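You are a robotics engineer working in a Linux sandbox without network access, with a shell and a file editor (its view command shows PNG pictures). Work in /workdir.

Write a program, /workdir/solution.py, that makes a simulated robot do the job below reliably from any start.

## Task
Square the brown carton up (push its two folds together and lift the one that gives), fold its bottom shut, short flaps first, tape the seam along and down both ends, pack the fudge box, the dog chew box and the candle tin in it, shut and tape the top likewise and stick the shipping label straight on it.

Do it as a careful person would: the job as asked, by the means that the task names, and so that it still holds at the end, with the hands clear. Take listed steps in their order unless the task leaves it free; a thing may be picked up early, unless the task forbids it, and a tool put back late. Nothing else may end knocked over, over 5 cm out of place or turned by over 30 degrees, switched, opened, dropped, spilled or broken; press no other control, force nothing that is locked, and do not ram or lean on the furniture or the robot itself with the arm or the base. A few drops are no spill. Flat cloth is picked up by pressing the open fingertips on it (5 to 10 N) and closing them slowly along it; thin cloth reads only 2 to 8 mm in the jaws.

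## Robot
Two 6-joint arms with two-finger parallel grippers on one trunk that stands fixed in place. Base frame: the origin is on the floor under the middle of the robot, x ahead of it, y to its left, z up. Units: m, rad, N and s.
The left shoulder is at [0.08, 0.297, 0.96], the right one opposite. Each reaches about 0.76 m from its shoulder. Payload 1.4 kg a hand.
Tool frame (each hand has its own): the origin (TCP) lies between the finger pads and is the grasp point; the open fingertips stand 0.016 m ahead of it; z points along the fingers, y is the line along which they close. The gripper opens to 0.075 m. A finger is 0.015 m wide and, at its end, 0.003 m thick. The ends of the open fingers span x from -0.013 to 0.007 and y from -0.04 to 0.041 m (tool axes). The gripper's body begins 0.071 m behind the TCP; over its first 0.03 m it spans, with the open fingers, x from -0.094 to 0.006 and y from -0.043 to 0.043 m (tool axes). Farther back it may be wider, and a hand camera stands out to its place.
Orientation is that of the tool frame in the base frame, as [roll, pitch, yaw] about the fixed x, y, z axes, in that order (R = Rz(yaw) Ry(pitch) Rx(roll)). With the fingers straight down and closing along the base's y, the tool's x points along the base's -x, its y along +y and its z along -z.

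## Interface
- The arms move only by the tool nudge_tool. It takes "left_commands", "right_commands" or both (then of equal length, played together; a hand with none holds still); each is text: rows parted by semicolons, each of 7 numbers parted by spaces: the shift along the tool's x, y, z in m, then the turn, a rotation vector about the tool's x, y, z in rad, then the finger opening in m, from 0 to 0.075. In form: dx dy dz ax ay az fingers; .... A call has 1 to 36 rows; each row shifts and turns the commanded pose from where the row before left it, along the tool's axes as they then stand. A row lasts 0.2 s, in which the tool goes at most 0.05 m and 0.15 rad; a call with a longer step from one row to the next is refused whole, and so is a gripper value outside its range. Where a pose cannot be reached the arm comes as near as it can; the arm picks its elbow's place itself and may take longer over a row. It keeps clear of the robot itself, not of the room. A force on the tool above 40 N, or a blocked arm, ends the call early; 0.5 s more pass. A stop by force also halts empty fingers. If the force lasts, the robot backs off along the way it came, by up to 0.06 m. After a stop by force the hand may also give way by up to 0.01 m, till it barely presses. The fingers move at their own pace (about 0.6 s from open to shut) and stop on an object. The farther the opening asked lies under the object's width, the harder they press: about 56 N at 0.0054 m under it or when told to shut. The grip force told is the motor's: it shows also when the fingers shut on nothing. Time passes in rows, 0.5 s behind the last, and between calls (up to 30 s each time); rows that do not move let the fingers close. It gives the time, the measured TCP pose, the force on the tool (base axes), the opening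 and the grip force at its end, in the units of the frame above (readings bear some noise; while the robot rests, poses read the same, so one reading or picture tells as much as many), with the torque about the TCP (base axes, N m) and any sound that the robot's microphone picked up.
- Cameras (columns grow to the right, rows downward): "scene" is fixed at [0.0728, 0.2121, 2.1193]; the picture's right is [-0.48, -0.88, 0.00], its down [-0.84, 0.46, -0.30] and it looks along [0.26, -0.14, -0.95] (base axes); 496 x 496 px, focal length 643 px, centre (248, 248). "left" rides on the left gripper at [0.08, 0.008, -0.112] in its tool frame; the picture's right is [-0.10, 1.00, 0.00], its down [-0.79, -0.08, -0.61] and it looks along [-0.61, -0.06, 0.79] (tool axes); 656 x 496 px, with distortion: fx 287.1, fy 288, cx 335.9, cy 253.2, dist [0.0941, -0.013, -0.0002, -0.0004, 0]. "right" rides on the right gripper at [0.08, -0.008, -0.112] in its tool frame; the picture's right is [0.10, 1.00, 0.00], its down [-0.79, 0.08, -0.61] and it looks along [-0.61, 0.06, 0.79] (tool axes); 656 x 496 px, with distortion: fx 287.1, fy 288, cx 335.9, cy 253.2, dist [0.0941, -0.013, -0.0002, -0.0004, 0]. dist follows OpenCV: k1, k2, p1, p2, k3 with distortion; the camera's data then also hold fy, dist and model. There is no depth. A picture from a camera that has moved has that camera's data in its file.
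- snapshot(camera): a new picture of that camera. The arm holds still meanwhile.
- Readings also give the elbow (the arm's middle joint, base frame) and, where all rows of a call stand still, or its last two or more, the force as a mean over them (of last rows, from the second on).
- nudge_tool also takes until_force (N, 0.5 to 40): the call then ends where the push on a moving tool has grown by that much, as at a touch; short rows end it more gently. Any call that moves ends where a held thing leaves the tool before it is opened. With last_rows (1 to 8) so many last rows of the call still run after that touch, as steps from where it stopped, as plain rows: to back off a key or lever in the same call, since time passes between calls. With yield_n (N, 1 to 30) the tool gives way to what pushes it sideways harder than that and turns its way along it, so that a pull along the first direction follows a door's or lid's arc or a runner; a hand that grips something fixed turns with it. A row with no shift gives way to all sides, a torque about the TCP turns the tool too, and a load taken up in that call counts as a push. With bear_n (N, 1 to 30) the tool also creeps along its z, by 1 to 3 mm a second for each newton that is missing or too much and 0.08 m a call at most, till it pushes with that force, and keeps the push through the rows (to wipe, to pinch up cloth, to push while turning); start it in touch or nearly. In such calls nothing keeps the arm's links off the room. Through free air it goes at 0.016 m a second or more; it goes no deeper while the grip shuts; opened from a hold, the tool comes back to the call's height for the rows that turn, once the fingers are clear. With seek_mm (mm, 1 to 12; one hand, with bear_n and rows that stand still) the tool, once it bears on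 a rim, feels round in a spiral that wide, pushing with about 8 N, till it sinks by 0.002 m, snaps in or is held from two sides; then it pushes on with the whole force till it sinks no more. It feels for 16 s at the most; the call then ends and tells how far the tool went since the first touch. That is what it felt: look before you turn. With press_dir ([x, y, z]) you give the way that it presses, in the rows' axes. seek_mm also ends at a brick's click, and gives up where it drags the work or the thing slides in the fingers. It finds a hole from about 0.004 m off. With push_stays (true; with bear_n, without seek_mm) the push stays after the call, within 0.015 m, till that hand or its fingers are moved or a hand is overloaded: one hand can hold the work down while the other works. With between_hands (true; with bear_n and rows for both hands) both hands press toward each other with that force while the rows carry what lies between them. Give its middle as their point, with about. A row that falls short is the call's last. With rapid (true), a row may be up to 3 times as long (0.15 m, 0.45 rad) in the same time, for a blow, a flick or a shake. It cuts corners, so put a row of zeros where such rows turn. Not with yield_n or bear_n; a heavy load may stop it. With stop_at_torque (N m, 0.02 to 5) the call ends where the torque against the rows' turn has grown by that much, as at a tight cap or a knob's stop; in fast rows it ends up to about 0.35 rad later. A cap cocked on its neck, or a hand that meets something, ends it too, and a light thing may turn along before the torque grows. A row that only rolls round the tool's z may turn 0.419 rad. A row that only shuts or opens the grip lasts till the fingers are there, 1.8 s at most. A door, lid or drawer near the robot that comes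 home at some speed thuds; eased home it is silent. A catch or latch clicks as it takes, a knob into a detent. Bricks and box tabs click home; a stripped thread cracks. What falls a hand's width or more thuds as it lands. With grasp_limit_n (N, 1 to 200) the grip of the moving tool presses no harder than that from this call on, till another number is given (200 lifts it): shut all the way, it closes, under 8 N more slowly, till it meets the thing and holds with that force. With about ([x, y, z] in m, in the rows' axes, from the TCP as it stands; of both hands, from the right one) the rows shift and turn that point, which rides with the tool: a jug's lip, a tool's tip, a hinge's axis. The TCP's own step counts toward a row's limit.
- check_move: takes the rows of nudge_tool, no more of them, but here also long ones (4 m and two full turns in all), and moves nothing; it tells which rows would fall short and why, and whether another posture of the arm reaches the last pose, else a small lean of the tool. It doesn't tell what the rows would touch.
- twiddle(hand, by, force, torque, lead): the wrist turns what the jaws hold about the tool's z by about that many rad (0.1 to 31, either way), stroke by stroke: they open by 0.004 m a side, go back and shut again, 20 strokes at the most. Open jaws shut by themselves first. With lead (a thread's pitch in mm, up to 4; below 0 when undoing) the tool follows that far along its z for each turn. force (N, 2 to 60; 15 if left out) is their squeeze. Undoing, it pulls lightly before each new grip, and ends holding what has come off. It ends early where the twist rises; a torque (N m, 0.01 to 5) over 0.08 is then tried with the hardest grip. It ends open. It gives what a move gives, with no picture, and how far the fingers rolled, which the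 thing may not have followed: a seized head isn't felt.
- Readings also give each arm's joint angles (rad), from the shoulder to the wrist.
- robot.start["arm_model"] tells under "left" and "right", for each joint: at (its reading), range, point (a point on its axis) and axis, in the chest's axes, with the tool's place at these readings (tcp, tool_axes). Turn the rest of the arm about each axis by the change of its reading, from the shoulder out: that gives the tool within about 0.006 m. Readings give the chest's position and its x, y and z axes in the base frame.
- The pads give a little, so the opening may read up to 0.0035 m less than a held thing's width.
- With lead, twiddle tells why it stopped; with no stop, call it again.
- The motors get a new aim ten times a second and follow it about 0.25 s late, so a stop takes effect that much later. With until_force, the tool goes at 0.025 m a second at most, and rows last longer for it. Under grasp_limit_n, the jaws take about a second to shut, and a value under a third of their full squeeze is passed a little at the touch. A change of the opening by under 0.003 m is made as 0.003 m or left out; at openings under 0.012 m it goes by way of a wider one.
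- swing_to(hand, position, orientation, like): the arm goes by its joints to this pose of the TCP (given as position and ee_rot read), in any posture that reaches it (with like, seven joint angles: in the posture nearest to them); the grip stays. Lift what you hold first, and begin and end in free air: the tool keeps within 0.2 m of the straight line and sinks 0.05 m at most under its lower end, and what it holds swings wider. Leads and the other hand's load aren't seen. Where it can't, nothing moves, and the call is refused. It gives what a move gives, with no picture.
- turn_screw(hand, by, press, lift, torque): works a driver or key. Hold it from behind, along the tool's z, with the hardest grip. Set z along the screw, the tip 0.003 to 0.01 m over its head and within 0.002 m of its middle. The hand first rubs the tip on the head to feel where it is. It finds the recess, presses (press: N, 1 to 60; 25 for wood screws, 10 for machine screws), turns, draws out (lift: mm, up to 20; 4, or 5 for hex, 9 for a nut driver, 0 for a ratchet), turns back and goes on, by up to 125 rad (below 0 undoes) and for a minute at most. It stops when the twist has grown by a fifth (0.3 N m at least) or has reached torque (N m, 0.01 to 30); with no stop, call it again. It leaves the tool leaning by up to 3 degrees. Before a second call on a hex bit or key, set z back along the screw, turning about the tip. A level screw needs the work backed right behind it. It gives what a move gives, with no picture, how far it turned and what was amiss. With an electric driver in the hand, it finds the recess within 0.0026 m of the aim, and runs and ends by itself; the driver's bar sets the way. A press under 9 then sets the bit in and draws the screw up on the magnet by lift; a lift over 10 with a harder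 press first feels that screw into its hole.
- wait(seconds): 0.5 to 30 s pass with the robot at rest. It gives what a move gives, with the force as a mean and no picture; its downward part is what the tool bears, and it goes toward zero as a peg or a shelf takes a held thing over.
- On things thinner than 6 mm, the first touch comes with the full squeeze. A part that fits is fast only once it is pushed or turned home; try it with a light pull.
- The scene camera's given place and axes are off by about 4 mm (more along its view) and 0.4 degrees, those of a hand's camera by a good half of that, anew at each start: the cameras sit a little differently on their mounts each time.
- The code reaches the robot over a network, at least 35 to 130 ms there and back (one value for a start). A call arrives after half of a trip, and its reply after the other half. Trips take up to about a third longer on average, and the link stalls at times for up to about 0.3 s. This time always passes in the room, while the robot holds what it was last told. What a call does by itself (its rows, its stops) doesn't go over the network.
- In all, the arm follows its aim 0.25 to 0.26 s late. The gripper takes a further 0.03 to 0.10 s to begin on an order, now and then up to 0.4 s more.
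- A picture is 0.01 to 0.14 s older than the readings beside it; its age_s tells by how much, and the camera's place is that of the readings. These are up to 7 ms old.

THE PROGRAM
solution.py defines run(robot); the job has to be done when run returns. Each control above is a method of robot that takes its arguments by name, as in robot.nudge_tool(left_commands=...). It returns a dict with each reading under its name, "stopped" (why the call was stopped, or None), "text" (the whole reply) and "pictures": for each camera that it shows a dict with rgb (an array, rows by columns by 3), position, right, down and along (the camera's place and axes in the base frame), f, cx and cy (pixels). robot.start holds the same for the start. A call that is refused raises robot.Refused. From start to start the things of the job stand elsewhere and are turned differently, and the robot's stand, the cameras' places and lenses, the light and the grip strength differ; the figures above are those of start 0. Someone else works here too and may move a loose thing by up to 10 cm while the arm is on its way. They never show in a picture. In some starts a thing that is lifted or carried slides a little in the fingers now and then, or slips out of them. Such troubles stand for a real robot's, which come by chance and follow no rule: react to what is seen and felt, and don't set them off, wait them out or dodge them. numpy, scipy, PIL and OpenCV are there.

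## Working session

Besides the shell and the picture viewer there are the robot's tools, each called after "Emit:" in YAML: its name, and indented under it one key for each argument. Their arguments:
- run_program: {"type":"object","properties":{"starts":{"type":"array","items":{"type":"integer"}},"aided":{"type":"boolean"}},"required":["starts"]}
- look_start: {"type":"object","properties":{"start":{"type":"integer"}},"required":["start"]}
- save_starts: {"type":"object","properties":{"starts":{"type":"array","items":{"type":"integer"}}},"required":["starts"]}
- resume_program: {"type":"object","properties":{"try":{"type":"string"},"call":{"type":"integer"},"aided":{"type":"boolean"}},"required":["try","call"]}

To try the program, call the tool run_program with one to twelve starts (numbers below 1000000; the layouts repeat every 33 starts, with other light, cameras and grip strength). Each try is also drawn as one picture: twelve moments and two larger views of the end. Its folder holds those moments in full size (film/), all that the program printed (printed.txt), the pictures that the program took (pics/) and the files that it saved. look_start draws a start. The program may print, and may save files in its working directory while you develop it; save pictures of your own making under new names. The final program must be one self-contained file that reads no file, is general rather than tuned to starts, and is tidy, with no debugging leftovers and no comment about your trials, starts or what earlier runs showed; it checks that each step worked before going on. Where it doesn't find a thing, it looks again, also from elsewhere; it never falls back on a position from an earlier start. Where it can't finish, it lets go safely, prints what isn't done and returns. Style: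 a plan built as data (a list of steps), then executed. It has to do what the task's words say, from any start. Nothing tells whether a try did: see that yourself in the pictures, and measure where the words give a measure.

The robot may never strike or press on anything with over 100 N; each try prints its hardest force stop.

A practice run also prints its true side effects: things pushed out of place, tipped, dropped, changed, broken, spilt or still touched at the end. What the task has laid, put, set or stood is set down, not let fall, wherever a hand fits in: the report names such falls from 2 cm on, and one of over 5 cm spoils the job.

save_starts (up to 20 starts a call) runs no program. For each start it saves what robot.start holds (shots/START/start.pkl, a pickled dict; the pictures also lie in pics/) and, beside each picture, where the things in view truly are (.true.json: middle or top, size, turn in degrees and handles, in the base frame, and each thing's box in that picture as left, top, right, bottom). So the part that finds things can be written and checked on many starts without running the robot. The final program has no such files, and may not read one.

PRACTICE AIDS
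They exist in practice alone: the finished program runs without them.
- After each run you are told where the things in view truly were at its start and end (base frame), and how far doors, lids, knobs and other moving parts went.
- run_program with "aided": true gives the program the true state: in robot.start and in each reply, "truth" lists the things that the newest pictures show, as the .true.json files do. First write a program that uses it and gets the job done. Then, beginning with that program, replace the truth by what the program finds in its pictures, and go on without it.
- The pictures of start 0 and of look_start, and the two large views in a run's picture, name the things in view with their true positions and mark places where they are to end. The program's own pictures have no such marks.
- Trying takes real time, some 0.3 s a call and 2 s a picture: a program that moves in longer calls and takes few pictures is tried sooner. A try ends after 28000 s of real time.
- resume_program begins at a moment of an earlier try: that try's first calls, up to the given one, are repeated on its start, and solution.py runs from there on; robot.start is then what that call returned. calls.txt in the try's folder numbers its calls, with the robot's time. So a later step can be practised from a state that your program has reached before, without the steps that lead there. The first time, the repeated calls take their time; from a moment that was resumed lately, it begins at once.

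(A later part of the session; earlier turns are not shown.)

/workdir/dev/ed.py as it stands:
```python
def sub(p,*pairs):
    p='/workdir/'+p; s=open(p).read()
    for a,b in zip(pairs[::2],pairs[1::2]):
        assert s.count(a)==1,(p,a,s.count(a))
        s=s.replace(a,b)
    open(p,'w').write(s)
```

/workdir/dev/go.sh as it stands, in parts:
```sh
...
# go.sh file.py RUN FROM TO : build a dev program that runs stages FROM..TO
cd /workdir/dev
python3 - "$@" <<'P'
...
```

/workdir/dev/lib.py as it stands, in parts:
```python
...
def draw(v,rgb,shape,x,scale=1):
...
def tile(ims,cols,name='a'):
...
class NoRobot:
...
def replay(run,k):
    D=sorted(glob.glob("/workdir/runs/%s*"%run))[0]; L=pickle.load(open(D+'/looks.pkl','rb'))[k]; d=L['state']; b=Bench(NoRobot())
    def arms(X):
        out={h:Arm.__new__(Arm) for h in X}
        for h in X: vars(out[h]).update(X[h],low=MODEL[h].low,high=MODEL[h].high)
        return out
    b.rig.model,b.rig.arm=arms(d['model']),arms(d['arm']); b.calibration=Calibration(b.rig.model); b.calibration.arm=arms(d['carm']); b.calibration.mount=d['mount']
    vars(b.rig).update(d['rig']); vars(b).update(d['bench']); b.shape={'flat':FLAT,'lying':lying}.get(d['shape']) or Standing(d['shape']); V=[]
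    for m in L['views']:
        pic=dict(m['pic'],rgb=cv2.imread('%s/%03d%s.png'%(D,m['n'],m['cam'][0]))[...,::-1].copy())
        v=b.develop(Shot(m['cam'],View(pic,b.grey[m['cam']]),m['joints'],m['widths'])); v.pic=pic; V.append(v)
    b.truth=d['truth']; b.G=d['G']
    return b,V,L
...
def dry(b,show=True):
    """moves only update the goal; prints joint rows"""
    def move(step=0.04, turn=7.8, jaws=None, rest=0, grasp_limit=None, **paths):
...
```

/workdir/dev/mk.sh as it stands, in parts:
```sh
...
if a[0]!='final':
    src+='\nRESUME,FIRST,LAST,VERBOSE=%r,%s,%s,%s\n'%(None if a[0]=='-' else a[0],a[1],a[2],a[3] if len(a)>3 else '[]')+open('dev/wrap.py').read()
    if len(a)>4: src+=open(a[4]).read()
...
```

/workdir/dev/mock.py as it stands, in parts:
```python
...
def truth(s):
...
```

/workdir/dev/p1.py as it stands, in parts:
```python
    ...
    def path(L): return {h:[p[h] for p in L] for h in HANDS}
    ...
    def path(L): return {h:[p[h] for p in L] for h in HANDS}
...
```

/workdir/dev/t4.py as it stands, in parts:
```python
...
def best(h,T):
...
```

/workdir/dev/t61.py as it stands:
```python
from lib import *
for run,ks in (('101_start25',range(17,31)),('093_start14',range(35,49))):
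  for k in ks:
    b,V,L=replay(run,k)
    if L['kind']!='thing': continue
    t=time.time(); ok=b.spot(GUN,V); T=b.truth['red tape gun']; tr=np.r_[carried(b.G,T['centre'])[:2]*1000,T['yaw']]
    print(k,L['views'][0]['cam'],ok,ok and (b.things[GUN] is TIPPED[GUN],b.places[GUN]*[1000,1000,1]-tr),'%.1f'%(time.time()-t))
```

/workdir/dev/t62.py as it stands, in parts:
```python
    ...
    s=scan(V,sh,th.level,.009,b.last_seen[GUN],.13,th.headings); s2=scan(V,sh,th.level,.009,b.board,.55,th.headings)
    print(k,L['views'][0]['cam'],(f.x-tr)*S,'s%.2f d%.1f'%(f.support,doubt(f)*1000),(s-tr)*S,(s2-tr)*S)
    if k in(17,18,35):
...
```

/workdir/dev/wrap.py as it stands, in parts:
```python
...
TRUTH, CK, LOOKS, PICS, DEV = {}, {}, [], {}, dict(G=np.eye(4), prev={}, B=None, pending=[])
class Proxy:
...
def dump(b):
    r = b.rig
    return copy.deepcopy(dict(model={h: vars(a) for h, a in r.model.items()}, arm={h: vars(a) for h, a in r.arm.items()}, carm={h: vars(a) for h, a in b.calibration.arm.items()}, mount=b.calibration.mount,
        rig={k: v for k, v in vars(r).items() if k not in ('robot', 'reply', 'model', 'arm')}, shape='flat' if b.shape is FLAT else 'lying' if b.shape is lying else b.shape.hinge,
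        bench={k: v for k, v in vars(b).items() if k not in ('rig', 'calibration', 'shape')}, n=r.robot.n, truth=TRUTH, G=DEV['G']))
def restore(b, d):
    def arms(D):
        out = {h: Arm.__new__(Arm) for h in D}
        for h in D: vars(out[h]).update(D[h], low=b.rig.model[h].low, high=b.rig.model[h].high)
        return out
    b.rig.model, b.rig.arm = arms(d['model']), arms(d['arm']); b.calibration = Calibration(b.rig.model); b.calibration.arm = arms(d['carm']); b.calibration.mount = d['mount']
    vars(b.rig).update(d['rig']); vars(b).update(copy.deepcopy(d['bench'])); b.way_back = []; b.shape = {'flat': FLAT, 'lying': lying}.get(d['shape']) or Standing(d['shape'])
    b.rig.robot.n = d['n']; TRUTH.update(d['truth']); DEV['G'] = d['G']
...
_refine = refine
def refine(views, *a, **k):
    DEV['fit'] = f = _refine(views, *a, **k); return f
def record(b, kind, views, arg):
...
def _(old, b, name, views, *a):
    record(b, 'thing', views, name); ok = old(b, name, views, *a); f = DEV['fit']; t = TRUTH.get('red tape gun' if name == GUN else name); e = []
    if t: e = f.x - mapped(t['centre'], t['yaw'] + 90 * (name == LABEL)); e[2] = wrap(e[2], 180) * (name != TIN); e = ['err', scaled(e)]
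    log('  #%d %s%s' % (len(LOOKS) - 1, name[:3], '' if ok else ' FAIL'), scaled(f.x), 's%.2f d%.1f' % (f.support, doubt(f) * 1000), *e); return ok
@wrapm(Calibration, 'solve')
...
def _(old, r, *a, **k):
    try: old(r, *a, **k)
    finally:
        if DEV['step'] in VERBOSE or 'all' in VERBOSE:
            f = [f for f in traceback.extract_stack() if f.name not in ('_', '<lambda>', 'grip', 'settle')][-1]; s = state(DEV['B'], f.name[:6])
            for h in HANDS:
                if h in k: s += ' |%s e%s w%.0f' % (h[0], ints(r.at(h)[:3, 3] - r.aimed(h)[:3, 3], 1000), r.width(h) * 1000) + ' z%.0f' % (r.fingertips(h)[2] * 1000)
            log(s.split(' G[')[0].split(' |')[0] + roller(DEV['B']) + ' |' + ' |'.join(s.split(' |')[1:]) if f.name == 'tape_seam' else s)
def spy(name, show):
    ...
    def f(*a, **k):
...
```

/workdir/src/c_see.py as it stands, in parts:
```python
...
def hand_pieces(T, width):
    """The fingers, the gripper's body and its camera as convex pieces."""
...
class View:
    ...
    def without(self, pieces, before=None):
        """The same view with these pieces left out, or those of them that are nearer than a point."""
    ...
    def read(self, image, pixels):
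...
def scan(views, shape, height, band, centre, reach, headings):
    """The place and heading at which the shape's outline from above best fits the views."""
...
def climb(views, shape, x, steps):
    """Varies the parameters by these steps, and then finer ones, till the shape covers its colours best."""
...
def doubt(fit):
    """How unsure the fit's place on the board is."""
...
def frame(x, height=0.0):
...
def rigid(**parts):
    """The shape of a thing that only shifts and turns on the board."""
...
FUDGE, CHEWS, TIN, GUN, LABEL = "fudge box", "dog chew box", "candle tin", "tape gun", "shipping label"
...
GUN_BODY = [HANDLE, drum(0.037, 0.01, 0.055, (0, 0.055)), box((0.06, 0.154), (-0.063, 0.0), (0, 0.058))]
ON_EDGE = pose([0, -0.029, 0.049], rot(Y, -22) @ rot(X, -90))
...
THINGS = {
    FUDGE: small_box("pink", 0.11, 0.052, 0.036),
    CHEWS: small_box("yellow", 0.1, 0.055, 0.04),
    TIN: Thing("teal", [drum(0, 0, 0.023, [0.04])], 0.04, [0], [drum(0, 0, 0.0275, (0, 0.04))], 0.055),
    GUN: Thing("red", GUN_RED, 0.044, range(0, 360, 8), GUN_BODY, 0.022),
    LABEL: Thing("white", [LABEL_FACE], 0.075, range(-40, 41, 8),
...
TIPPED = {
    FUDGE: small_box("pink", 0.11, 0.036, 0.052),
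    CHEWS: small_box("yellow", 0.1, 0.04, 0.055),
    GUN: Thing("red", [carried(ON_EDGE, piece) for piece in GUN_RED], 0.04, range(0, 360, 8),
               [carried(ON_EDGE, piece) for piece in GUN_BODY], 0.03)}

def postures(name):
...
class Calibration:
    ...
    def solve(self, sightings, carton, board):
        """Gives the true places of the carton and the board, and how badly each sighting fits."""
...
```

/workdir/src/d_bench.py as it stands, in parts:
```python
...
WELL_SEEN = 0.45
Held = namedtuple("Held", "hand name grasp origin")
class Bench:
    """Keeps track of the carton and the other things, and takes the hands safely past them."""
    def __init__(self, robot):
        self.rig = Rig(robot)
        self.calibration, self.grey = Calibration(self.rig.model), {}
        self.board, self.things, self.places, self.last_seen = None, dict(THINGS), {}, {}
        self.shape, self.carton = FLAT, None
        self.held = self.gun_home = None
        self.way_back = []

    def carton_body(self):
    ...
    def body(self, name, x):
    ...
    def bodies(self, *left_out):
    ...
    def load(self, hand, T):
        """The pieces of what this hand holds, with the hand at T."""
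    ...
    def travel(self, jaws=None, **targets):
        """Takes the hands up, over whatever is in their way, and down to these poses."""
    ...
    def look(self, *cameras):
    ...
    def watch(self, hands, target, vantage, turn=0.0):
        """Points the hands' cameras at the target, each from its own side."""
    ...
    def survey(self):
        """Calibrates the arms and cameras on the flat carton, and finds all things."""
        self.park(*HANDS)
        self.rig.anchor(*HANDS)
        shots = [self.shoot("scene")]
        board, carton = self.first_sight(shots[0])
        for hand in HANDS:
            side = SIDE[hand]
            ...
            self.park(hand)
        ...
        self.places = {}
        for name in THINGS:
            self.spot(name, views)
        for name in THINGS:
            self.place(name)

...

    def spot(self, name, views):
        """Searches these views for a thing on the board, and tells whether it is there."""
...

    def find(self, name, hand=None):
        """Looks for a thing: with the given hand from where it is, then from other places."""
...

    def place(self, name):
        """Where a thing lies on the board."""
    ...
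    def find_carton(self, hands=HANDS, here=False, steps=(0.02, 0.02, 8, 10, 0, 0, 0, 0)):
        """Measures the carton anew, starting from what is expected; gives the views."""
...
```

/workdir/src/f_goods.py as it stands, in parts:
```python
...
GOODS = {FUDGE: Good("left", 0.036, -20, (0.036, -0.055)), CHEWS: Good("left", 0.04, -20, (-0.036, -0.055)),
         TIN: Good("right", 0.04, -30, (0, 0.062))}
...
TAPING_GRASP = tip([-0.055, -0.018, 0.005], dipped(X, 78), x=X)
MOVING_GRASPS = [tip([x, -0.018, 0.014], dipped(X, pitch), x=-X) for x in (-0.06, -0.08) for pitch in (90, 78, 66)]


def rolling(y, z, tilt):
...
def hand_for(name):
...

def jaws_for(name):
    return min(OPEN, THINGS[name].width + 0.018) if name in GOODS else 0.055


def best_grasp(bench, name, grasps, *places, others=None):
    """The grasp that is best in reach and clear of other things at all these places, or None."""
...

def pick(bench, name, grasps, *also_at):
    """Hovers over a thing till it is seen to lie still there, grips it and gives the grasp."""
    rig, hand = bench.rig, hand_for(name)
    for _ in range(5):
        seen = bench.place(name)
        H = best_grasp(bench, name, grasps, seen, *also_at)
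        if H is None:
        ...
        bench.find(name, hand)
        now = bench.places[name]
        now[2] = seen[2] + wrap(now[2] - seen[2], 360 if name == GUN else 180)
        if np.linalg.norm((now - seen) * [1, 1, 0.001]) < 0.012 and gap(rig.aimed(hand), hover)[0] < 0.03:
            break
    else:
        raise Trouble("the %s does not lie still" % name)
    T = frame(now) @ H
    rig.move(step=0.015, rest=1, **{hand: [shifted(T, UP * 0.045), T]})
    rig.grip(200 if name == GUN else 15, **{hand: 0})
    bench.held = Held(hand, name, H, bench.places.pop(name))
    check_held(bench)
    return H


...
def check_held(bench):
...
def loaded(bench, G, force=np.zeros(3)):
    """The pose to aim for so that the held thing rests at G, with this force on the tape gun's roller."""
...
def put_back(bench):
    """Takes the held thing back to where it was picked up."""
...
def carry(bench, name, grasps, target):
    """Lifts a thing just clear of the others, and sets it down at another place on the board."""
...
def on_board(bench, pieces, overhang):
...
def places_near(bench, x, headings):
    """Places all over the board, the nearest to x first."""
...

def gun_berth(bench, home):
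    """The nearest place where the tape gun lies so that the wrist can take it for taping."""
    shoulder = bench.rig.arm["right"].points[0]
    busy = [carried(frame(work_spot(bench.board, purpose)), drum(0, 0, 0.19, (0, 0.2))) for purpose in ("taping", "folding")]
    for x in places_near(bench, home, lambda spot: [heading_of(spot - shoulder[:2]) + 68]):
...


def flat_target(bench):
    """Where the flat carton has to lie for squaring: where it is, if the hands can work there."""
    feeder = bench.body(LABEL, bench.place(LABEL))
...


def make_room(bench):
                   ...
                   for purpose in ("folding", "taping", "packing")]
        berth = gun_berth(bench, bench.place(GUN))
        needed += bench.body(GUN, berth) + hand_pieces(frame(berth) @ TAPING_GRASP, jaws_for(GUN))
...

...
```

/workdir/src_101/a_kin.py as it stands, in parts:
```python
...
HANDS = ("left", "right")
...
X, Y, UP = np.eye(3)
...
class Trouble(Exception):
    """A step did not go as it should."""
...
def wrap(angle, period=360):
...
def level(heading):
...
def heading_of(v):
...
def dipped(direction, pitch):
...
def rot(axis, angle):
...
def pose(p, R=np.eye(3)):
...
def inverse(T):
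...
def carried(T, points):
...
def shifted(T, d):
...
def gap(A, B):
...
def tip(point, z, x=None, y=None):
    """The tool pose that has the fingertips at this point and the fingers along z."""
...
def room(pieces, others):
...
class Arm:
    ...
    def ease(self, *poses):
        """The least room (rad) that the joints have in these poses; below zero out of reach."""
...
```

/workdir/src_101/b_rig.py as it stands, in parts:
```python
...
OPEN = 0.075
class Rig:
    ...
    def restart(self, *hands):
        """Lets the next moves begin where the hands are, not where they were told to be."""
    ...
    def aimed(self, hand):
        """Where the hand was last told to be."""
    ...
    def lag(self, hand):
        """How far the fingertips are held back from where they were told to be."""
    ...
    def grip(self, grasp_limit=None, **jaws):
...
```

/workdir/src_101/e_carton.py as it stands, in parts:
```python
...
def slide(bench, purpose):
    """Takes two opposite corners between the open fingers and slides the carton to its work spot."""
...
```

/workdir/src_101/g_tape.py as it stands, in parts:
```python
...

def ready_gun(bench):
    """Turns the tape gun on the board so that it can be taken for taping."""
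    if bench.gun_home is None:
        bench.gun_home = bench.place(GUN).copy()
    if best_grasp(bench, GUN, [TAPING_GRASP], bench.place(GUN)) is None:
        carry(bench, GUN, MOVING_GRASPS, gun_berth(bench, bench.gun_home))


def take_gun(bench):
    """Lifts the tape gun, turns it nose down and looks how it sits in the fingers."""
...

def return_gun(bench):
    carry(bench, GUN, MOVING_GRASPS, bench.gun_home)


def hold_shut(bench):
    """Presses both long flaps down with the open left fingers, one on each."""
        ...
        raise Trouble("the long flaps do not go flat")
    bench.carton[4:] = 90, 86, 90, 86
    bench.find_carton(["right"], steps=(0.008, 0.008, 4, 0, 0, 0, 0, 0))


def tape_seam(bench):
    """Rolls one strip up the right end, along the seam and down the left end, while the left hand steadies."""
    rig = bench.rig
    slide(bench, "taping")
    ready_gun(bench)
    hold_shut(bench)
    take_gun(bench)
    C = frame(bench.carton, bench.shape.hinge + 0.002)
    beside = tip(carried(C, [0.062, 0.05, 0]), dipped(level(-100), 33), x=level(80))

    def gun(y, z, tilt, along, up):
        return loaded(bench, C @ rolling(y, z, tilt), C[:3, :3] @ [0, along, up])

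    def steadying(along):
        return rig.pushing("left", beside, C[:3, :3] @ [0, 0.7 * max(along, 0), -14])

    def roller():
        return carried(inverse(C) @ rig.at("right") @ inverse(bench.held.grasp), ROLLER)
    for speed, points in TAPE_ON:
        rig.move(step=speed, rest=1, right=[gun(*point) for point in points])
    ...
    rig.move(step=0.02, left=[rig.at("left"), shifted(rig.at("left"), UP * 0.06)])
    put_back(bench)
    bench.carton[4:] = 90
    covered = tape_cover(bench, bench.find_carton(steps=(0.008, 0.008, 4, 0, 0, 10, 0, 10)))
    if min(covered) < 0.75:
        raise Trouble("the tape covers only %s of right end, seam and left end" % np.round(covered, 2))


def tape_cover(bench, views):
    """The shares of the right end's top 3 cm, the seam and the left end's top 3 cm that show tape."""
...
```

View /workdir/v/a.png

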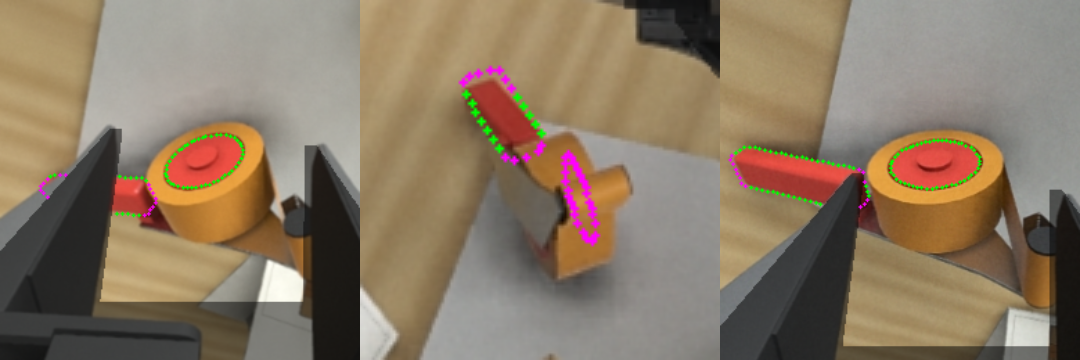

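```bash
cd /workdir; cat > /tmp/p.py <<'E'
import sys,re; sys.path.insert(0,'/workdir/dev')
from ed import sub
s=open('src/d_bench.py').read()
a=s.index('    def spot(self'); b=s.index('    def find(self')
s=s[:a]+'''    def guesses(self, name, views):
        """Places at which a thing may be: where it was, and what fits best near there and anywhere."""
        thing, was = THINGS[name], self.last_seen.get(name)
        for centre, reach in [(was, 0.16)] * (was is not None) + [(self.board, 0.55)]:
            yield scan(views, rigid(**{thing.colour: thing.pieces}), thing.level, 0.009, centre, reach, thing.headings)
        if was is not None:
            yield was

    def spot(self, name, views, guesses=None):
        """Searches these views for a thing on the board, and tells whether it is there."""
        for x in guesses or self.guesses(name, views):
            near = [v.without(self.carton_body() + self.bodies(name), frame(x)[:3, 3]) for v in views]
            fits = []
            for thing in postures(name):
                shape, turn = rigid(**{thing.colour: thing.pieces}), 4 * (len(thing.headings) > 1)
                fits.append((refine(near, shape, climb(near, shape, x, [0.004, 0.004, turn]), [0.01, 0.01, 2 * turn + 1e-3]), thing))
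            fit, thing = max(fits, key=lambda f: f[0].support)
            if fit.support > WELL_SEEN and doubt(fit) < 0.0035:
                self.things[name], self.places[name], self.last_seen[name] = thing, fit.x, fit.x
                return True
        return False

'''+s[b:]
open('src/d_bench.py','w').write(s)
sub('src/f_goods.py',
'''def pick(bench, name, grasps, *also_at):
    """Hovers over a thing till it is seen to lie still there, grips it and gives the grasp."""
    rig, hand = bench.rig, hand_for(name)
    for _ in range(5):
        seen = bench.place(name)
''','''def moved(name, before, now):
    """Whether two places of a thing differ by more than the open fingers allow."""
    return np.linalg.norm(np.r_[now[:2] - before[:2], 0.001 * wrap(now[2] - before[2], 360 if name == GUN else 180)]) > 0.012


def pick(bench, name, grasps, *also_at):
    """Hovers over a thing, lowers the fingers round it, grips if it is still there and gives the grasp."""
    rig, hand = bench.rig, hand_for(name)
    for _ in range(5):
        seen = bench.place(name)
''',
'''        now = bench.places[name]
        now[2] = seen[2] + wrap(now[2] - seen[2], 360 if name == GUN else 180)
        if np.linalg.norm((now - seen) * [1, 1, 0.001]) < 0.012 and gap(rig.aimed(hand), hover)[0] < 0.03:
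            break
    else:
        raise Trouble("the %s does not lie still" % name)
    T = frame(now) @ H
    rig.move(step=0.015, rest=1, **{hand: [shifted(T, UP * 0.045), T]})
    rig.grip(200 if name == GUN else 15, **{hand: 0})
    bench.held = Held(hand, name, H, bench.places.pop(name))
''','''        now = bench.places[name].copy()
        if moved(name, seen, now) or gap(rig.aimed(hand), hover)[0] > 0.03:
            continue
        now[2] = seen[2] + wrap(now[2] - seen[2], 180)
        T = frame(now) @ H
        rig.move(step=0.015, rest=1, **{hand: [shifted(T, UP * 0.045), T]})
        if rig.lag(hand) < 0.012 and bench.spot(name, bench.look(hand), [now]) and not moved(name, now, bench.places[name]):
            break
        rig.move(step=0.025, **{hand: shifted(T, UP * 0.075)})
    else:
        raise Trouble("the %s does not lie still" % name)
    rig.grip(200 if name == GUN else 15, **{hand: 0})
    del bench.places[name]
    bench.held = Held(hand, name, H, now)
''',
'''MOVING_GRASPS = [tip([x, -0.018, 0.014], dipped(X, pitch), x=-X) for x in (-0.06, -0.08) for pitch in (90, 78, 66)]
''','''MOVING_GRASPS = [tip([x, -0.018, 0.014], dipped(X, pitch), x=-X) for x in (-0.06, -0.08) for pitch in (90, 78, 66)]
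RIGHTING_GRASPS = [tip(carried(ON_EDGE, [-0.07, 0, 0.029]), dipped(X, pitch), x=X) for pitch in (80, 90, 100)]
''',
'''def flat_target(bench):
''','''def lay_gun_flat(bench):
    """Lifts the tape gun that stands on edge, rolls it back onto its side and slips the fingers off it."""
    rig, shoulder = bench.rig, bench.rig.arm["right"].points[0]
    H = pick(bench, GUN, RIGHTING_GRASPS)
    leaning = pose(0.065 * Y, rot(X, -28)) @ pose(-0.065 * Y) @ inverse(ON_EDGE)
    others = bench.bodies() + bench.carton_body()
    for x in places_near(bench, bench.gun_home, lambda spot: heading_of(spot - shoulder[:2]) - np.arange(30, 121, 30)):
        pieces, down = body(THINGS[GUN], x), frame(x) @ leaning @ H
        off = shifted(down, -0.075 * level(x[2] + 90) - 0.006 * UP)
        if on_board(bench, pieces, 0) and room(pieces + hand_pieces(down, OPEN) + hand_pieces(off, OPEN), others) > 0.02 \\
                and rig.ease("right", down, off, shifted(down, UP * 0.1)) > 0.05 \\
                and best_grasp(bench, GUN, MOVING_GRASPS, x, bench.gun_home) is not None:
            break
    else:
        raise Trouble("there is no free place for the tape gun")
    rig.move(step=0.02, right=shifted(rig.aimed("right"), UP * 0.12))
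    bench.travel(right=loaded(bench, shifted(frame(x) @ leaning, UP * 0.06)))
    rig.move(step=0.008, rest=1, right=down)
    check_held(bench)
    bench.held, bench.things[GUN], bench.last_seen[GUN] = None, THINGS[GUN], x
    rig.move(step=0.005, rest=2, jaws={"right": OPEN}, right=shifted(down, -0.006 * UP))
    rig.move(step=0.012, right=off)
    rig.move(right=shifted(off, UP * 0.12))
    bench.find(GUN)


def flat_target(bench):
''')
sub('src/g_tape.py',
'''def ready_gun(bench):
    """Turns the tape gun on the board so that it can be taken for taping."""
    if bench.gun_home is None:
        bench.gun_home = bench.place(GUN).copy()
    if best_grasp(bench, GUN, [TAPING_GRASP], bench.place(GUN)) is None:
''','''def ready_gun(bench):
    """Lays the tape gun on the board so that it can be taken for taping."""
    bench.place(GUN)
    if bench.things[GUN] is TIPPED[GUN]:
        lay_gun_flat(bench)
    if best_grasp(bench, GUN, [TAPING_GRASP], bench.place(GUN)) is None:
''',
'''def return_gun(bench):
    carry(bench, GUN, MOVING_GRASPS, bench.gun_home)
''','''def return_gun(bench):
    ready_gun(bench)
    carry(bench, GUN, MOVING_GRASPS, bench.gun_home)
''',
'''def tape_seam(bench):
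    """Rolls one strip up the right end, along the seam and down the left end, while the left hand steadies."""
    rig = bench.rig
    slide(bench, "taping")
    ready_gun(bench)
    hold_shut(bench)
    take_gun(bench)
    C = frame(bench.carton, bench.shape.hinge + 0.002)
''','''def tape_seam(bench):
    """Tapes the seam, unless the tape is on already."""
    ready_gun(bench)
    if min(bench.carton[[5, 7]]) > 70 and is_taped(bench):
        return
    bench.carton[[5, 7]] = 50
    slide(bench, "taping")
    hold_shut(bench)
    take_gun(bench)
    roll_strip(bench)
    put_back(bench)
    if not is_taped(bench):
        raise Trouble("the tape does not run along the seam and down both ends")


def roll_strip(bench):
    """Rolls one strip up the right end, along the seam and down the left end, while the left hand steadies."""
    rig, C = bench.rig, frame(bench.carton, bench.shape.hinge + 0.002)
''',
'''    put_back(bench)
    bench.carton[4:] = 90
    covered = tape_cover(bench, bench.find_carton(steps=(0.008, 0.008, 4, 0, 0, 10, 0, 10)))
    if min(covered) < 0.75:
        raise Trouble("the tape covers only %s of right end, seam and left end" % np.round(covered, 2))
''','''    bench.carton[4:] = 90


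def is_taped(bench):
    """Looks at the strip, if need be also from squarely before the carton's ends."""
    views = bench.find_carton(steps=(0.008, 0.008, 4, 0, 0, 10, 0, 10))
    if min(tape_cover(bench, views)) < 0.75:
        bench.watch(HANDS, frame(bench.carton, bench.shape.hinge)[:3, 3], (0, 0.4, 0.2), bench.carton[2] / 2)
        views += bench.look(*HANDS)
    return min(tape_cover(bench, views)) > 0.75
''')
sub('src/d_bench.py','''        for name in THINGS:
            self.place(name)
''','''        for name in THINGS:
            self.place(name)
        self.gun_home = self.places[GUN].copy()
''')
sub('dev/wrap.py',"f.name == 'tape_seam'","f.name == 'roll_strip'",
"vars(b).update(copy.deepcopy(d['bench'])); b.way_back = [];","vars(b).update(copy.deepcopy(d['bench'])); b.way_back = []; b.things = dict(THINGS); b.gun_home = b.places[GUN].copy() if b.gun_home is None else b.gun_home;",
"if k not in ('rig', 'calibration', 'shape')}","if k not in ('rig', 'calibration', 'shape', 'things')}",
"""ok = old(b, name, views, *a); f = DEV['fit'];""","""DEV['fits'] = []; ok = old(b, name, views, *a); f = max(DEV['fits'][-2:], key=lambda f: f.support);""",
"DEV['fit'] = f = _refine(views, *a, **k); return f","DEV['fit'] = f = _refine(views, *a, **k); DEV.setdefault('fits', []).append(f); return f",
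"name[:3], '' if ok else ' FAIL')","name[:3], ('' if b.things[name] is THINGS[name] else ' TIPPED') if ok else ' FAIL')")
E
python3 /tmp/p.py; sed -i "s/max(DEV\['fits'\]\[-2:\]/max(DEV['fits'][-len(postures(name)):]/" dev/wrap.py; cd dev; python3 t61.py | awk '{printf "%s | ", $0}'; cat > t63.py <<'E'
from lib import *
import sys,collections
from multiprocessing import Pool
def go(D):
    out=[]; run=D.split('/')[-1]
    for k,L in enumerate(pickle.load(open(D+'/looks.pkl','rb'))):
        if L['kind']!='thing' or (run in('101_start25','093_start14') and k>16) or (run=='101_start28' and k>8): continue
        b,V,L=replay(run,k); n=L['arg']; ok=b.spot(n,V); T=b.truth.get('red tape gun' if n==GUN else n)
        if not ok or b.things[n] is not THINGS[n]: out.append((run,k,n,len(V),ok))
        out.append(n)
    return out
R=sum(Pool(8).map(go,sorted(glob.glob('/workdir/runs/093_start[3-9]')+glob.glob('/workdir/runs/097_*')+glob.glob('/workdir/runs/101_*'))),[])
print(collections.Counter(r for r in R if isinstance(r,str)),[r for r in R if not isinstance(r,str)])
E
nproc; time OMP_NUM_THREADS=1 python3 t63.py
```

```text
17 right True (True, array([ 0.4, -6.3, -0.5])) 0.1 | 18 scene False False 0.2 | 19 left False False 0.2 | 20 scene False False 0.2 | 21 right False False 0.2 | 22 scene False False 0.2 | 23 right True (True, array([-1.6, -7.2, -1.4])) 0.2 | 24 scene False False 0.2 | 25 left False False 0.2 | 26 scene False False 0.2 | 27 right False False 0.2 | 28 scene False False 0.2 | 29 right True (True, array([ 2.2, -4.6, -0.3])) 0.1 | 30 scene False False 0.2 | 35 right True (True, array([ 0.8, -5.5, -0.6])) 0.1 | 36 scene False False 0.2 | 37 left False False 0.2 | 38 scene False False 0.2 | 39 right False False 0.2 | 40 scene False False 0.2 | 41 right True (True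, array([-1.9, -2. , -0.4])) 0.1 | 42 scene False False 0.2 | 43 left False False 0.2 | 44 scene False False 0.2 | 45 right False False 0.3 | 46 scene False False 0.2 | 47 right True (True, array([ 8.8, -9.4, -0.9])) 0.1 | 48 scene False False 0.2 | 2
Counter({'tape gun': 209, 'dog chew box': 70, 'fudge box': 54, 'candle tin': 54, 'shipping label': 34}) [('093_start4', 37, 'shipping label', 1, False), ('093_start9', 50, 'shipping label', 1, False)]
real	1m13.365s
user	2m21.019s
sys	0m2.928s
```

```bash
cd /workdir; cat > /tmp/p.py <<'E'
import sys,re; sys.path.insert(0,'/workdir/dev')
from ed import sub
sub('src/d_bench.py','''        self.gun_home = self.places[GUN].copy()
''','',"self.held = self.gun_home = None\n        self.way_back = []","self.held, self.homes, self.way_back = None, {}, []")
sub('src/f_goods.py',"    del bench.places[name]\n","    bench.homes.setdefault(name, now)\n    del bench.places[name]\n",
'''    """Lifts the tape gun that stands on edge, rolls it back onto its side and slips the fingers off it."""
    rig, shoulder = bench.rig, bench.rig.arm["right"].points[0]
''','''    """If the tape gun stands on edge, lifts it, rolls it back onto its side and slips the fingers off it."""
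    rig, shoulder = bench.rig, bench.rig.arm["right"].points[0]
    bench.place(GUN)
    if bench.things[GUN] is not TIPPED[GUN]:
        return
''',"places_near(bench, bench.gun_home, lambda","places_near(bench, bench.homes[GUN], lambda","x, bench.gun_home) is not None","x, bench.homes[GUN]) is not None",
'''def gun_berth(bench, home):
    """The nearest place where the tape gun lies so that the wrist can take it for taping."""
    shoulder = bench.rig.arm["right"].points[0]
''','''def gun_berth(bench):
    """The nearest place where the tape gun lies so that the wrist can take it for taping."""
    shoulder, home = bench.rig.arm["right"].points[0], bench.homes.get(GUN, bench.place(GUN))
''',"gun_berth(bench, bench.place(GUN))","gun_berth(bench)")
sub('src/g_tape.py','''    bench.place(GUN)
    if bench.things[GUN] is TIPPED[GUN]:
        lay_gun_flat(bench)
''','''    lay_gun_flat(bench)
''',"gun_berth(bench, bench.gun_home)","gun_berth(bench)",'''    ready_gun(bench)
    carry(bench, GUN, MOVING_GRASPS, bench.gun_home)''','''    lay_gun_flat(bench)
    carry(bench, GUN, MOVING_GRASPS, bench.homes[GUN])''')
sub('dev/wrap.py',"b.gun_home = b.places[GUN].copy() if b.gun_home is None else b.gun_home;","b.homes = b.homes or ({GUN: b.gun_home} if getattr(b, 'gun_home', None) is not None else {});")
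E
python3 /tmp/p.py; cd dev; cat > t64.py <<'E'
from lib import *
import f_goods,g_tape
for run,k in (('101_start25',17),('093_start14',35)):
    b,V,L=replay(run,k); b.homes={GUN:b.gun_home}; b.spot(GUN,V); dry(b,False); b.find=lambda n,h=None:b.places.setdefault(n,b.last_seen[n]); b.look=lambda *a:None; b.spot=lambda *a:True; b.rig.lag=lambda h:0
    f_goods.still_held=lambda b:True; old=b.rig.move
    def mv(**k):
        old(**k)
        if 'right' in k:
            T=k['right'][-1] if isinstance(k['right'],list) else k['right']; print('  ',(T[:3,3]*1000).astype(int),np.degrees(b.rig.goal['right']).astype(int),np.round(gap(b.rig.aimed('right'),T),3))
    b.rig.move=mv; t=time.time(); lay_gun_flat(b); print(b.places[GUN]*[1000,1000,1],b.board*[1000,1000,1],time.process_time())
    x=gun_berth(b); print(x*[1000,1000,1],best_grasp(b,GUN,MOVING_GRASPS,b.places[GUN],x) is not None)
E
python3 t64.py
```

```text
Traceback (most recent call last):
  File "/workdir/dev/t64.py", line 10, in <module>
    b.rig.move=mv; t=time.time(); lay_gun_flat(b); print(b.places[GUN]*[1000,1000,1],b.board*[1000,1000,1],time.process_time())
                                  ~~~~~~~~~~~~^^^
  File "/workdir/src/f_goods.py", line 203, in lay_gun_flat
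    H = pick(bench, GUN, RIGHTING_GRASPS)
  File "/workdir/src/f_goods.py", line 72, in pick
    raise Trouble("the hand has no room at the " + name)
a_kin.Trouble: the hand has no room at the tape gun
```

```bash
cd /workdir/dev; cat > t65.py <<'E'
from lib import *
for run,k in (('101_start25',17),('093_start14',35)):
    b,V,L=replay(run,k); b.spot(GUN,V); x=b.places[GUN]; print(x*[1000,1000,1],b.board*[1000,1000,1])
    for gx in (-.05,-.07,-.09):
      for p in (80,90,100,110,120):
        H=tip(carried(ON_EDGE,[gx,0,.029]),dipped(X,p),x=X); T=frame(x)@H; q,m=b.rig.arm['right'].solve(shifted(T,UP*.05))
        print(gx,p,'ease %.2f %.2f'%(b.rig.ease('right',T),b.rig.ease('right',shifted(T,UP*.05))),np.degrees(q).astype(int),'room %.3f'%room(hand_pieces(H,.055),TIPPED[GUN].body[1:]))
E
python3 t65.py
```

```text
[ 566.3 -510.4  128.5] [ 438.8 -142.    -0.2]
-0.05 80 ease -2.00 -2.12 [-29  74  20  74  82  26] room 0.031
-0.05 90 ease -1.42 -1.55 [-27  73  20  70  86  26] room 0.009
-0.05 100 ease -0.83 -0.97 [-26  72  20  66  90  26] room 0.000
-0.05 110 ease -0.25 -0.39 [-24  72  20  62  95  27] room 0.000
-0.05 120 ease 0.47 0.34 [-23  62  41  45 100  26] room 0.000
-0.07 80 ease -2.23 -2.34 [-29  74  20  72  82  26] room 0.033
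-0.07 90 ease -1.64 -1.76 [-28  74  20  67  86  26] room 0.009
-0.07 100 ease -1.06 -1.18 [-27  74  20  63  90  26] room 0.000
-0.07 110 ease -0.47 -0.59 [-25  74  20  59  95  26] room 0.000
-0.07 120 ease 0.23 -0.01 [-24  73  23  53 100  26] room 0.000
-0.09 80 ease -2.46 -2.57 [-30  75  20  69  82  25] room 0.044
-0.09 90 ease -1.87 -1.98 [-29  75  20  65  86  25] room 0.020
-0.09 100 ease -1.28 -1.39 [-27  75  20  60  90  25] room 0.000
-0.09 110 ease -0.69 -0.80 [-26  75  20  56  94  25] room 0.000
-0.09 120 ease -0.12 -0.22 [-25  75  20  51  99  25] room 0.000
[ 536.2 -531.7  115.4] [ 440.9 -137.2   -0.1]
-0.05 80 ease -1.58 -1.70 [-33  73  20  76  85  34] room 0.031
-0.05 90 ease -1.05 -1.18 [-31  72  20  73  90  35] room 0.009
-0.05 100 ease -0.51 -0.65 [-30  72  20  69  96  36] room 0.000
-0.05 110 ease 0.04 -0.13 [-28  72  20  66 102  36] room 0.000
-0.05 120 ease 0.64 0.54 [-26  54  56  39 108  36] room 0.000
-0.07 80 ease -1.80 -1.91 [-34  74  20  74  85  34] room 0.033
-0.07 90 ease -1.25 -1.38 [-32  73  20  70  90  34] room 0.009
-0.07 100 ease -0.71 -0.84 [-31  73  20  67  96  35] room 0.000
-0.07 110 ease -0.18 -0.31 [-29  73  20  63 102  35] room 0.000
-0.07 120 ease 0.50 0.38 [-27  59  48  42 108  35] room 0.000
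-0.09 80 ease -2.01 -2.12 [-35  75  20  71  85  33] room 0.044
-0.09 90 ease -1.47 -1.58 [-33  74  20  68  90  33] room 0.020
-0.09 100 ease -0.92 -1.03 [-32  74  20  64  96  34] room 0.000
-0.09 110 ease -0.38 -0.49 [-30  74  20  60 101  34] room 0.000
-0.09 120 ease 0.29 0.12 [-28  66  37  46 107  34] room 0.000
```

```bash
cd /workdir; cat > /tmp/p.py <<'E'
import sys,re; sys.path.insert(0,'/workdir/dev')
from ed import sub
sub('src/c_see.py',"for piece in GUN_BODY], 0.03)}","for piece in GUN_BODY], 0.055)}")
sub('src/f_goods.py',"RIGHTING_GRASPS = [tip(carried(ON_EDGE, [-0.07, 0, 0.029]), dipped(X, pitch), x=X) for pitch in (80, 90, 100)]",
"""RIGHTING_GRASPS = [tip(carried(ON_EDGE, [0.037, 0.01, 0.027]) - 0.022 * dipped(X, pitch), dipped(X, pitch), x=X)
                   for pitch in (85, 95, 105)]""",
'''def jaws_for(name):
    return min(OPEN, THINGS[name].width + 0.018) if name in GOODS else 0.055
''','''def jaws_for(bench, name):
    return np.clip(max(THINGS[name].width, bench.things[name].width) + 0.02, 0.055, OPEN)
''',"rot(X, -28)","rot(X, -17)","np.arange(30, 121, 30)","np.arange(60, 151, 30)",
"off = shifted(down, -0.075 * level(x[2] + 90) - 0.006 * UP)","off = shifted(down, -0.075 * level(heading_of(down[:3, 2])))",
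'''    rig.move(step=0.005, rest=2, jaws={"right": OPEN}, right=shifted(down, -0.006 * UP))
''','''    rig.grip(right=OPEN)
''')
for f in ('src/f_goods.py',):
    s=open(f).read(); s=re.sub(r'jaws_for\((name|GUN)\)',r'jaws_for(bench, \1)',s); open(f,'w').write(s)
E
python3 /tmp/p.py; cd dev; python3 t64.py
```

```text
   [ 538 -471  913] [-20  57  32  73  94  31] [0. 0.]
   [ 538 -471  838] [-20  55  53  54  94  31] [0. 0.]
   [ 538 -471  838] [-20  55  53  54  94  31] [0. 0.]
   [ 538 -471  958] [-20  56  24  79  94  31] [0.  3.6]
   [ 520 -497  890] [-38  37 128 -60  28 -99] [0. 0.]
   [ 511 -497  798] [-38  52 126 -67  30 -98] [0. 0.]
   [ 511 -497  798] [-38  52 126 -67  30 -98] [0. 0.]
   [ 442 -524  798] [ -49   48  134  -60   20 -110] [0. 0.]
   [ 442 -524  918] [ -49   20  135  -33   20 -110] [0. 0.]
[ 537.7 -442.4 -106.9] [ 438.8 -142.    -0.2] 1.427996708
[ 417.4 -522.    35.7] True
   [ 517 -487  913] [-22  49  47  67 100  42] [0. 0.]
   [ 517 -487  838] [-22  50  63  50 100  42] [0. 0.]
   [ 517 -487  838] [-22  50  63  50 100  42] [0. 0.]
   [ 517 -487  958] [-22  50  35  76 100  42] [0.  1.5]
   [ 523 -492  889] [-37  36 129 -61  32 -98] [0. 0.]
   [ 515 -492  798] [-37  52 127 -69  34 -98] [0. 0.]
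   [ 515 -492  798] [-37  52 127 -69  34 -98] [0. 0.]
   [ 445 -519  798] [ -48   47  134  -61   24 -110] [0. 0.]
   [ 445 -519  918] [ -48   19  135  -34   24 -110] [0. 0.]
[ 540.5 -437.3 -106.6] [ 440.9 -137.2   -0.1] 4.302279638
[ 420.4 -517.2   35.8] True
```

```bash
cd /workdir; sed -i 's/bench.things\[name\].width) + 0.02, 0.055/bench.things[name].width) + 0.018, 0.055/' src/f_goods.py; cat > dev/x_drop.py <<'E'
_i2 = Bench.__init__
def _i3(b, robot):
    _i2(b, robot); b.rig.reply = robot.start; b.rig.restart(*HANDS); b.homes = {GUN: b.places.pop(GUN)}; b.last_seen[GUN] = np.array([.42, -.52, 36]); b.carton[4:] = 90; robot.n = 163
Bench.__init__ = _i3
E
dev/mk.sh 101_start25 9 22 "['all']" dev/x_drop.py
```

```text
101_start25 call 110
1926 lines
```

Emit:
resume_program:
  try: "101_start25"
  call: 163
  aided: true

```text
start 25: the program ran to its end; ended at 504 s after 106 calls; force stops 0; side effects: none; picture: runs/102_start25/film.png
truly, at the start (base frame, m): brown carton middle [0.425, -0.055, 0.75], turned -90.0 degrees; fudge box middle [0.286, 0.138, 0.766], turned -90.0 degrees; brown carton inside top [0.38, -0.055, 0.836], turned -90.0 degrees; dog chew box middle [0.444, 0.221, 0.768], turned -129.0 degrees; candle tin middle [0.315, -0.405, 0.768], turned -90.0 degrees; shipping label middle [0.545, 0.21, 0.823], turned -90.0 degrees; brown carton front bottom flap middle [0.331, -0.055, 0.75], turned to 0.0 degrees (shut 90.0, open 0.0); brown carton back bottom flap middle [0.331, -0.225, 0.76], turned to 0.0 degrees (shut 90.0, open 0.0); brown carton left bottom flap middle [0.335, -0.02, 0.757], turned to 0.0 degrees (shut 90.0, open 0.0); brown carton left wall middle [0.425, -0.02, 0.757], turned to 2.0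 degrees (shut 90.0, open 0.0); brown carton back wall middle [0.425, -0.225, 0.76], turned to 178.0 degrees (shut 90.0, open 0.0); grey packing board middle [0.45, -0.14, 0.744], turned -90.0 degrees; brown carton left top flap middle [0.515, -0.02, 0.757], turned to 0.0 degrees (shut 90.0, open 0.0); brown carton front top flap middle [0.519, -0.055, 0.75], turned to 0.0 degrees (shut 90.0, open 0.0); brown carton back top flap middle [0.519, -0.225, 0.76], turned to 0.0 degrees (shut 90.0, open 0.0); label feeder middle [0.571, 0.21, 0.785], turned -90.0 degrees
truly, at the end (base frame, m): brown carton middle [0.391, -0.178, 0.884], turned -36.0 degrees; fudge box middle [0.286, 0.138, 0.766], turned -90.0 degrees; brown carton inside top [0.441, -0.107, 0.929], turned -36.0 degrees; dog chew box middle [0.444, 0.221, 0.768], turned -129.0 degrees; candle tin middle [0.315, -0.405, 0.768], turned -90.0 degrees; shipping label middle [0.545, 0.21, 0.823], turned -90.0 degrees; brown carton left bottom flap middle [0.377, -0.061, 0.931], turned to 90.0 degrees (shut 90.0, open 0.0); brown carton left wall middle [0.342, -0.036, 0.884], turned to 89.8 degrees (shut 90.0, open 0.0); brown carton right bottom flap middle [0.505, -0.153, 0.931], turned to 90.0 degrees (shut 90.0, open 0.0); brown carton back bottom flap middle [0.467, -0.072, 0.935], turned to 90.3 degrees (shut 90.0, open 0.0); brown carton right wall middle [0.54, -0.178, 0.884], turned to 89.8 degrees (shut 90.0, open 0.0); brown carton front bottom flap middle [0.416, -0.142, 0.935], turned to 90.2 degrees (shut 90.0, open 0.0); brown carton back wall middle [0.492, -0.036, 0.884], turned to 90.2 degrees (shut 90.0, open 0.0); brown carton left top flap middle [0.342, -0.036, 0.795], turned to -0.0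 degrees (shut 90.0, open 0.0); red tape gun middle [0.578, -0.502, 0.795], turned 129.0 degrees; brown carton right top flap middle [0.54, -0.178, 0.795], turned to 0.0 degrees (shut 90.0, open 0.0)
truly, parts that move: brown carton front bottom flap turns from 90 (shut) to 0 (open) degrees: 0 at the start, -1.5 to 90.3 on the way, 90.2 at the end; brown carton back bottom flap turns from 90 (shut) to 0 (open) degrees: 0 at the start, -7.8 to 90.3 on the way, 90.3 at the end; brown carton left bottom flap turns from 90 (shut) to 0 (open) degrees: 0 at the start, 0 to 113.8 on the way, 90 at the end; brown carton left wall turns from 90 (shut) to 0 (open) degrees: 2 at the start, 2 to 132.3 on the way, 89.8 at the end; brown carton back wall turns from 90 (shut) to 0 (open) degrees: 178 at the start, 47.7 to 178 on the way, 90.2 at the end; brown carton left top flap turns from 90 (shut) to 0 (open) degrees: 0 at the start, 0 to 0 on the way, -0 at the end; brown carton front top flap turns from 90 (shut) to 0 (open) degrees: 0 at the start, -5.4 to 2.3 on the way, 0.6 at the end; brown carton back top flap turns from 90 (shut) to 0 (open) degrees: 0 at the start, 0 to 4.7 on the way, 0.1 at the end
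Stopped, since the tape gun does not lie still. Not done: tape the bottom; turn the carton back; turn the carton over; pack the fudge box; pack the dog chew box; pack the candle tin; fold the short top flaps; fold the long top flaps; press them flat; turn the carton for taping; tape the top; put the tape gun back; stick the label on; clear the hands.
```

```bash
cd /workdir; head -24 runs/102_start25/log.txt | cut -c1-150; cat > dev/t66.py <<'E'
from lib import *
import sys
ims=[]
for k in eval(sys.argv[2]):
    b,V,L=replay(sys.argv[1],k); n=L['arg']; x=b.last_seen[n]; best=None
    for th in postures(n):
        sh=rigid(**{th.colour:th.pieces}); f=refine(V,sh,climb(V,sh,x,[.004,.004,4]),[.01,.01,8]); print(k,(f.x-x)*[1000,1000,1],'s%.2f d%.1f'%(f.support,doubt(f)*1000))
        if best is None or f.support>best[0].support: best=f,sh
    ims.append(draw(V[0],V[0].pic,best[1],x,.6))
tile(ims,3)
E
cd dev; python3 t66.py 102_start25 "[1,2,3]"
```

```text
== 9 tape the bottom
   164 travel C[391,-178,884 y-36 t90] G[578,-502,795 y129 t90] L[545,210,823 y-90 t0] Fu[286,138,766 y-90 t0] Do[444,221,768 y-129 t0] Ti[315,-405,76
   165 travel |r e1,-2,1 w75 z974
  #0 tap TIPPED 567,-508,129 s0.82 d0.8 err 1,-3,0
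   167 travel rb=90 |r e2,-2,0 w75 z1066
   168 travel |r e-5,2,-12 w75 z886
  #1 tap FAIL 574,-504,127 s0.16 d3.2 err 8,0,-2
   170 travel |l e0,0,0 w75 z1066
   171 travel |r e3,-1,-4 w75 z995
  #2 tap TIPPED 569,-510,129 s0.87 d0.6 err 3,-6,0
   173 travel |r e-2,0,-2 w75 z896
  #3 tap FAIL 576,-506,127 s0.16 d3.3 err 10,-1,-2
   175 travel |l e0,1,0 w75 z1066
   176 travel |r e2,0,1 w75 z1000
  #4 tap TIPPED 569,-510,129 s0.81 d0.6 err 3,-6,0
   178 travel |r e1,0,0 w75 z898
  #5 tap FAIL 587,-526,128 s0.24 d2.0 err 21,-22,-1
   180 travel |l e0,1,0 w75 z1066
   181 travel |r e-1,2,-4 w75 z995
  #6 tap TIPPED 569,-509,129 s0.86 d0.6 err 3,-5,0
   183 travel |r e-4,1,-7 w75 z890
  #7 tap FAIL 590,-528,128 s0.25 d2.0 err 24,-24,0
   185 travel |l e0,1,0 w75 z1066
   186 travel |r e0,0,-3 w75 z997
1 [ 88.  -83.3  -3.8] s0.11 d14.9
1 [ 6.9  3.2 -1.8] s0.16 d3.2
2 [  5.1  -7.3 -12.7] s0.25 d1.7
2 [ 2.2 -2.  -0.4] s0.87 d0.6
3 [ 79.5 -86.9 -11.6] s0.12 d14.2
3 [ 6.7  4.2 -1.4] s0.16 d3.3
```

View /workdir/v/a.png

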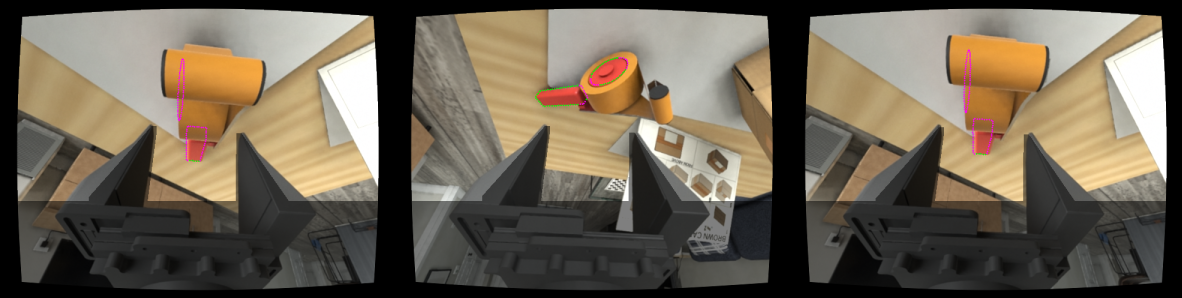

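```bash
cd /workdir; cat > /tmp/p.py <<'E'
import sys,re; sys.path.insert(0,'/workdir/dev')
from ed import sub
sub('src/f_goods.py','''    rig, hand = bench.rig, hand_for(name)
    for _ in range(5):
        seen = bench.place(name)
''','''    rig, hand, hidden = bench.rig, hand_for(name), False
    for _ in range(5):
        seen = bench.place(name)
''','''        if moved(name, seen, now) or gap(rig.aimed(hand), hover)[0] > 0.03:
            continue
        now[2]''','''        if moved(name, seen, now):
            hidden = False
            continue
        if gap(rig.aimed(hand), hover)[0] > 0.03:
            hidden = True
            bench.travel({hand: jaws_for(bench, name)}, **{hand: hover})
        now[2]''',
'''        if rig.lag(hand) < 0.012 and bench.spot(name, bench.look(hand), [now]) and not moved(name, now, bench.places[name]):
            break
''','''        there = hidden or bench.spot(name, bench.look(hand), [now]) and not moved(name, now, bench.places[name])
        if there and rig.lag(hand) < 0.012:
            break
        hidden, bench.places[name] = not there, now
''')
E
python3 /tmp/p.py; dev/mk.sh 101_start25 9 22 "['all']" dev/x_drop.py
```

```text
101_start25 call 110
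1932 lines
```

Emit:
resume_program:
  try: "101_start25"
  call: 163
  aided: true

```text
start 25: the program ran to its end; ended at 880 s after 272 calls; force stops 0; side effects: none; picture: runs/103_start25/film.png
truly, at the start (base frame, m): brown carton middle [0.425, -0.055, 0.75], turned -90.0 degrees; fudge box middle [0.286, 0.138, 0.766], turned -90.0 degrees; brown carton inside top [0.38, -0.055, 0.836], turned -90.0 degrees; dog chew box middle [0.444, 0.221, 0.768], turned -129.0 degrees; candle tin middle [0.315, -0.405, 0.768], turned -90.0 degrees; shipping label middle [0.545, 0.21, 0.823], turned -90.0 degrees; brown carton front bottom flap middle [0.331, -0.055, 0.75], turned to 0.0 degrees (shut 90.0, open 0.0); brown carton back bottom flap middle [0.331, -0.225, 0.76], turned to 0.0 degrees (shut 90.0, open 0.0); brown carton left bottom flap middle [0.335, -0.02, 0.757], turned to 0.0 degrees (shut 90.0, open 0.0); brown carton left wall middle [0.425, -0.02, 0.757], turned to 2.0 degrees (shut 90.0, open 0.0); brown carton back wall middle [0.425, -0.225, 0.76], turned to 178.0 degrees (shut 90.0, open 0.0); grey packing board middle [0.45, -0.14, 0.744], turned -90.0 degrees; brown carton left top flap middle [0.515, -0.02, 0.757], turned to 0.0 degrees (shut 90.0, open 0.0); brown carton front top flap middle [0.519, -0.055, 0.75], turned to 0.0 degrees (shut 90.0, open 0.0); brown carton back top flap middle [0.519, -0.225, 0.76], turned to 0.0 degrees (shut 90.0, open 0.0); label feeder middle [0.571, 0.21, 0.785], turned -90.0 degrees
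truly, at the end (base frame, m): brown carton middle [0.493, -0.036, 0.8], turned -38.0 degrees; shipping label middle [0.467, -0.078, 0.853], turned -128.0 degrees; red tape gun middle [0.438, -0.515, 0.777], turned 9.0 degrees; brown carton back top flap middle [0.415, -0.14, 0.851], turned to 90.1 degrees (shut 90.0, open 0.0); brown carton back wall middle [0.388, -0.174, 0.8], turned to 91.0 degrees (shut 90.0, open 0.0); brown carton right top flap middle [0.502, -0.154, 0.847], turned to 89.9 degrees (shut 90.0, open 0.0)
truly, parts that move: brown carton front bottom flap turns from 90 (shut) to 0 (open) degrees: 0 at the start, 0 to 90.2 on the way, 90 at the end; brown carton back bottom flap turns from 90 (shut) to 0 (open) degrees: 0 at the start, 0 to 90.3 on the way, 90 at the end; brown carton left bottom flap turns from 90 (shut) to 0 (open) degrees: 0 at the start, 0 to 90 on the way, 89.7 at the end; brown carton left wall turns from 90 (shut) to 0 (open) degrees: 2 at the start, 2 to 89.8 on the way, 89 at the end; brown carton back wall turns from 90 (shut) to 0 (open) degrees: 178 at the start, 90.2 to 178 on the way, 91 at the end; brown carton left top flap turns from 90 (shut) to 0 (open) degrees: 0 at the start, 0 to 111.3 on the way, 89.9 at the end; brown carton front top flap turns from 90 (shut) to 0 (open) degrees: 0 at the start, -1.5 to 90.3 on the way, 90.2 at the end; brown carton back top flap turns from 90 (shut) to 0 (open) degrees: 0 at the start, -1.4 to 90.3 on the way, 90.1 at the end
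The carton is packed, taped and labelled.
```

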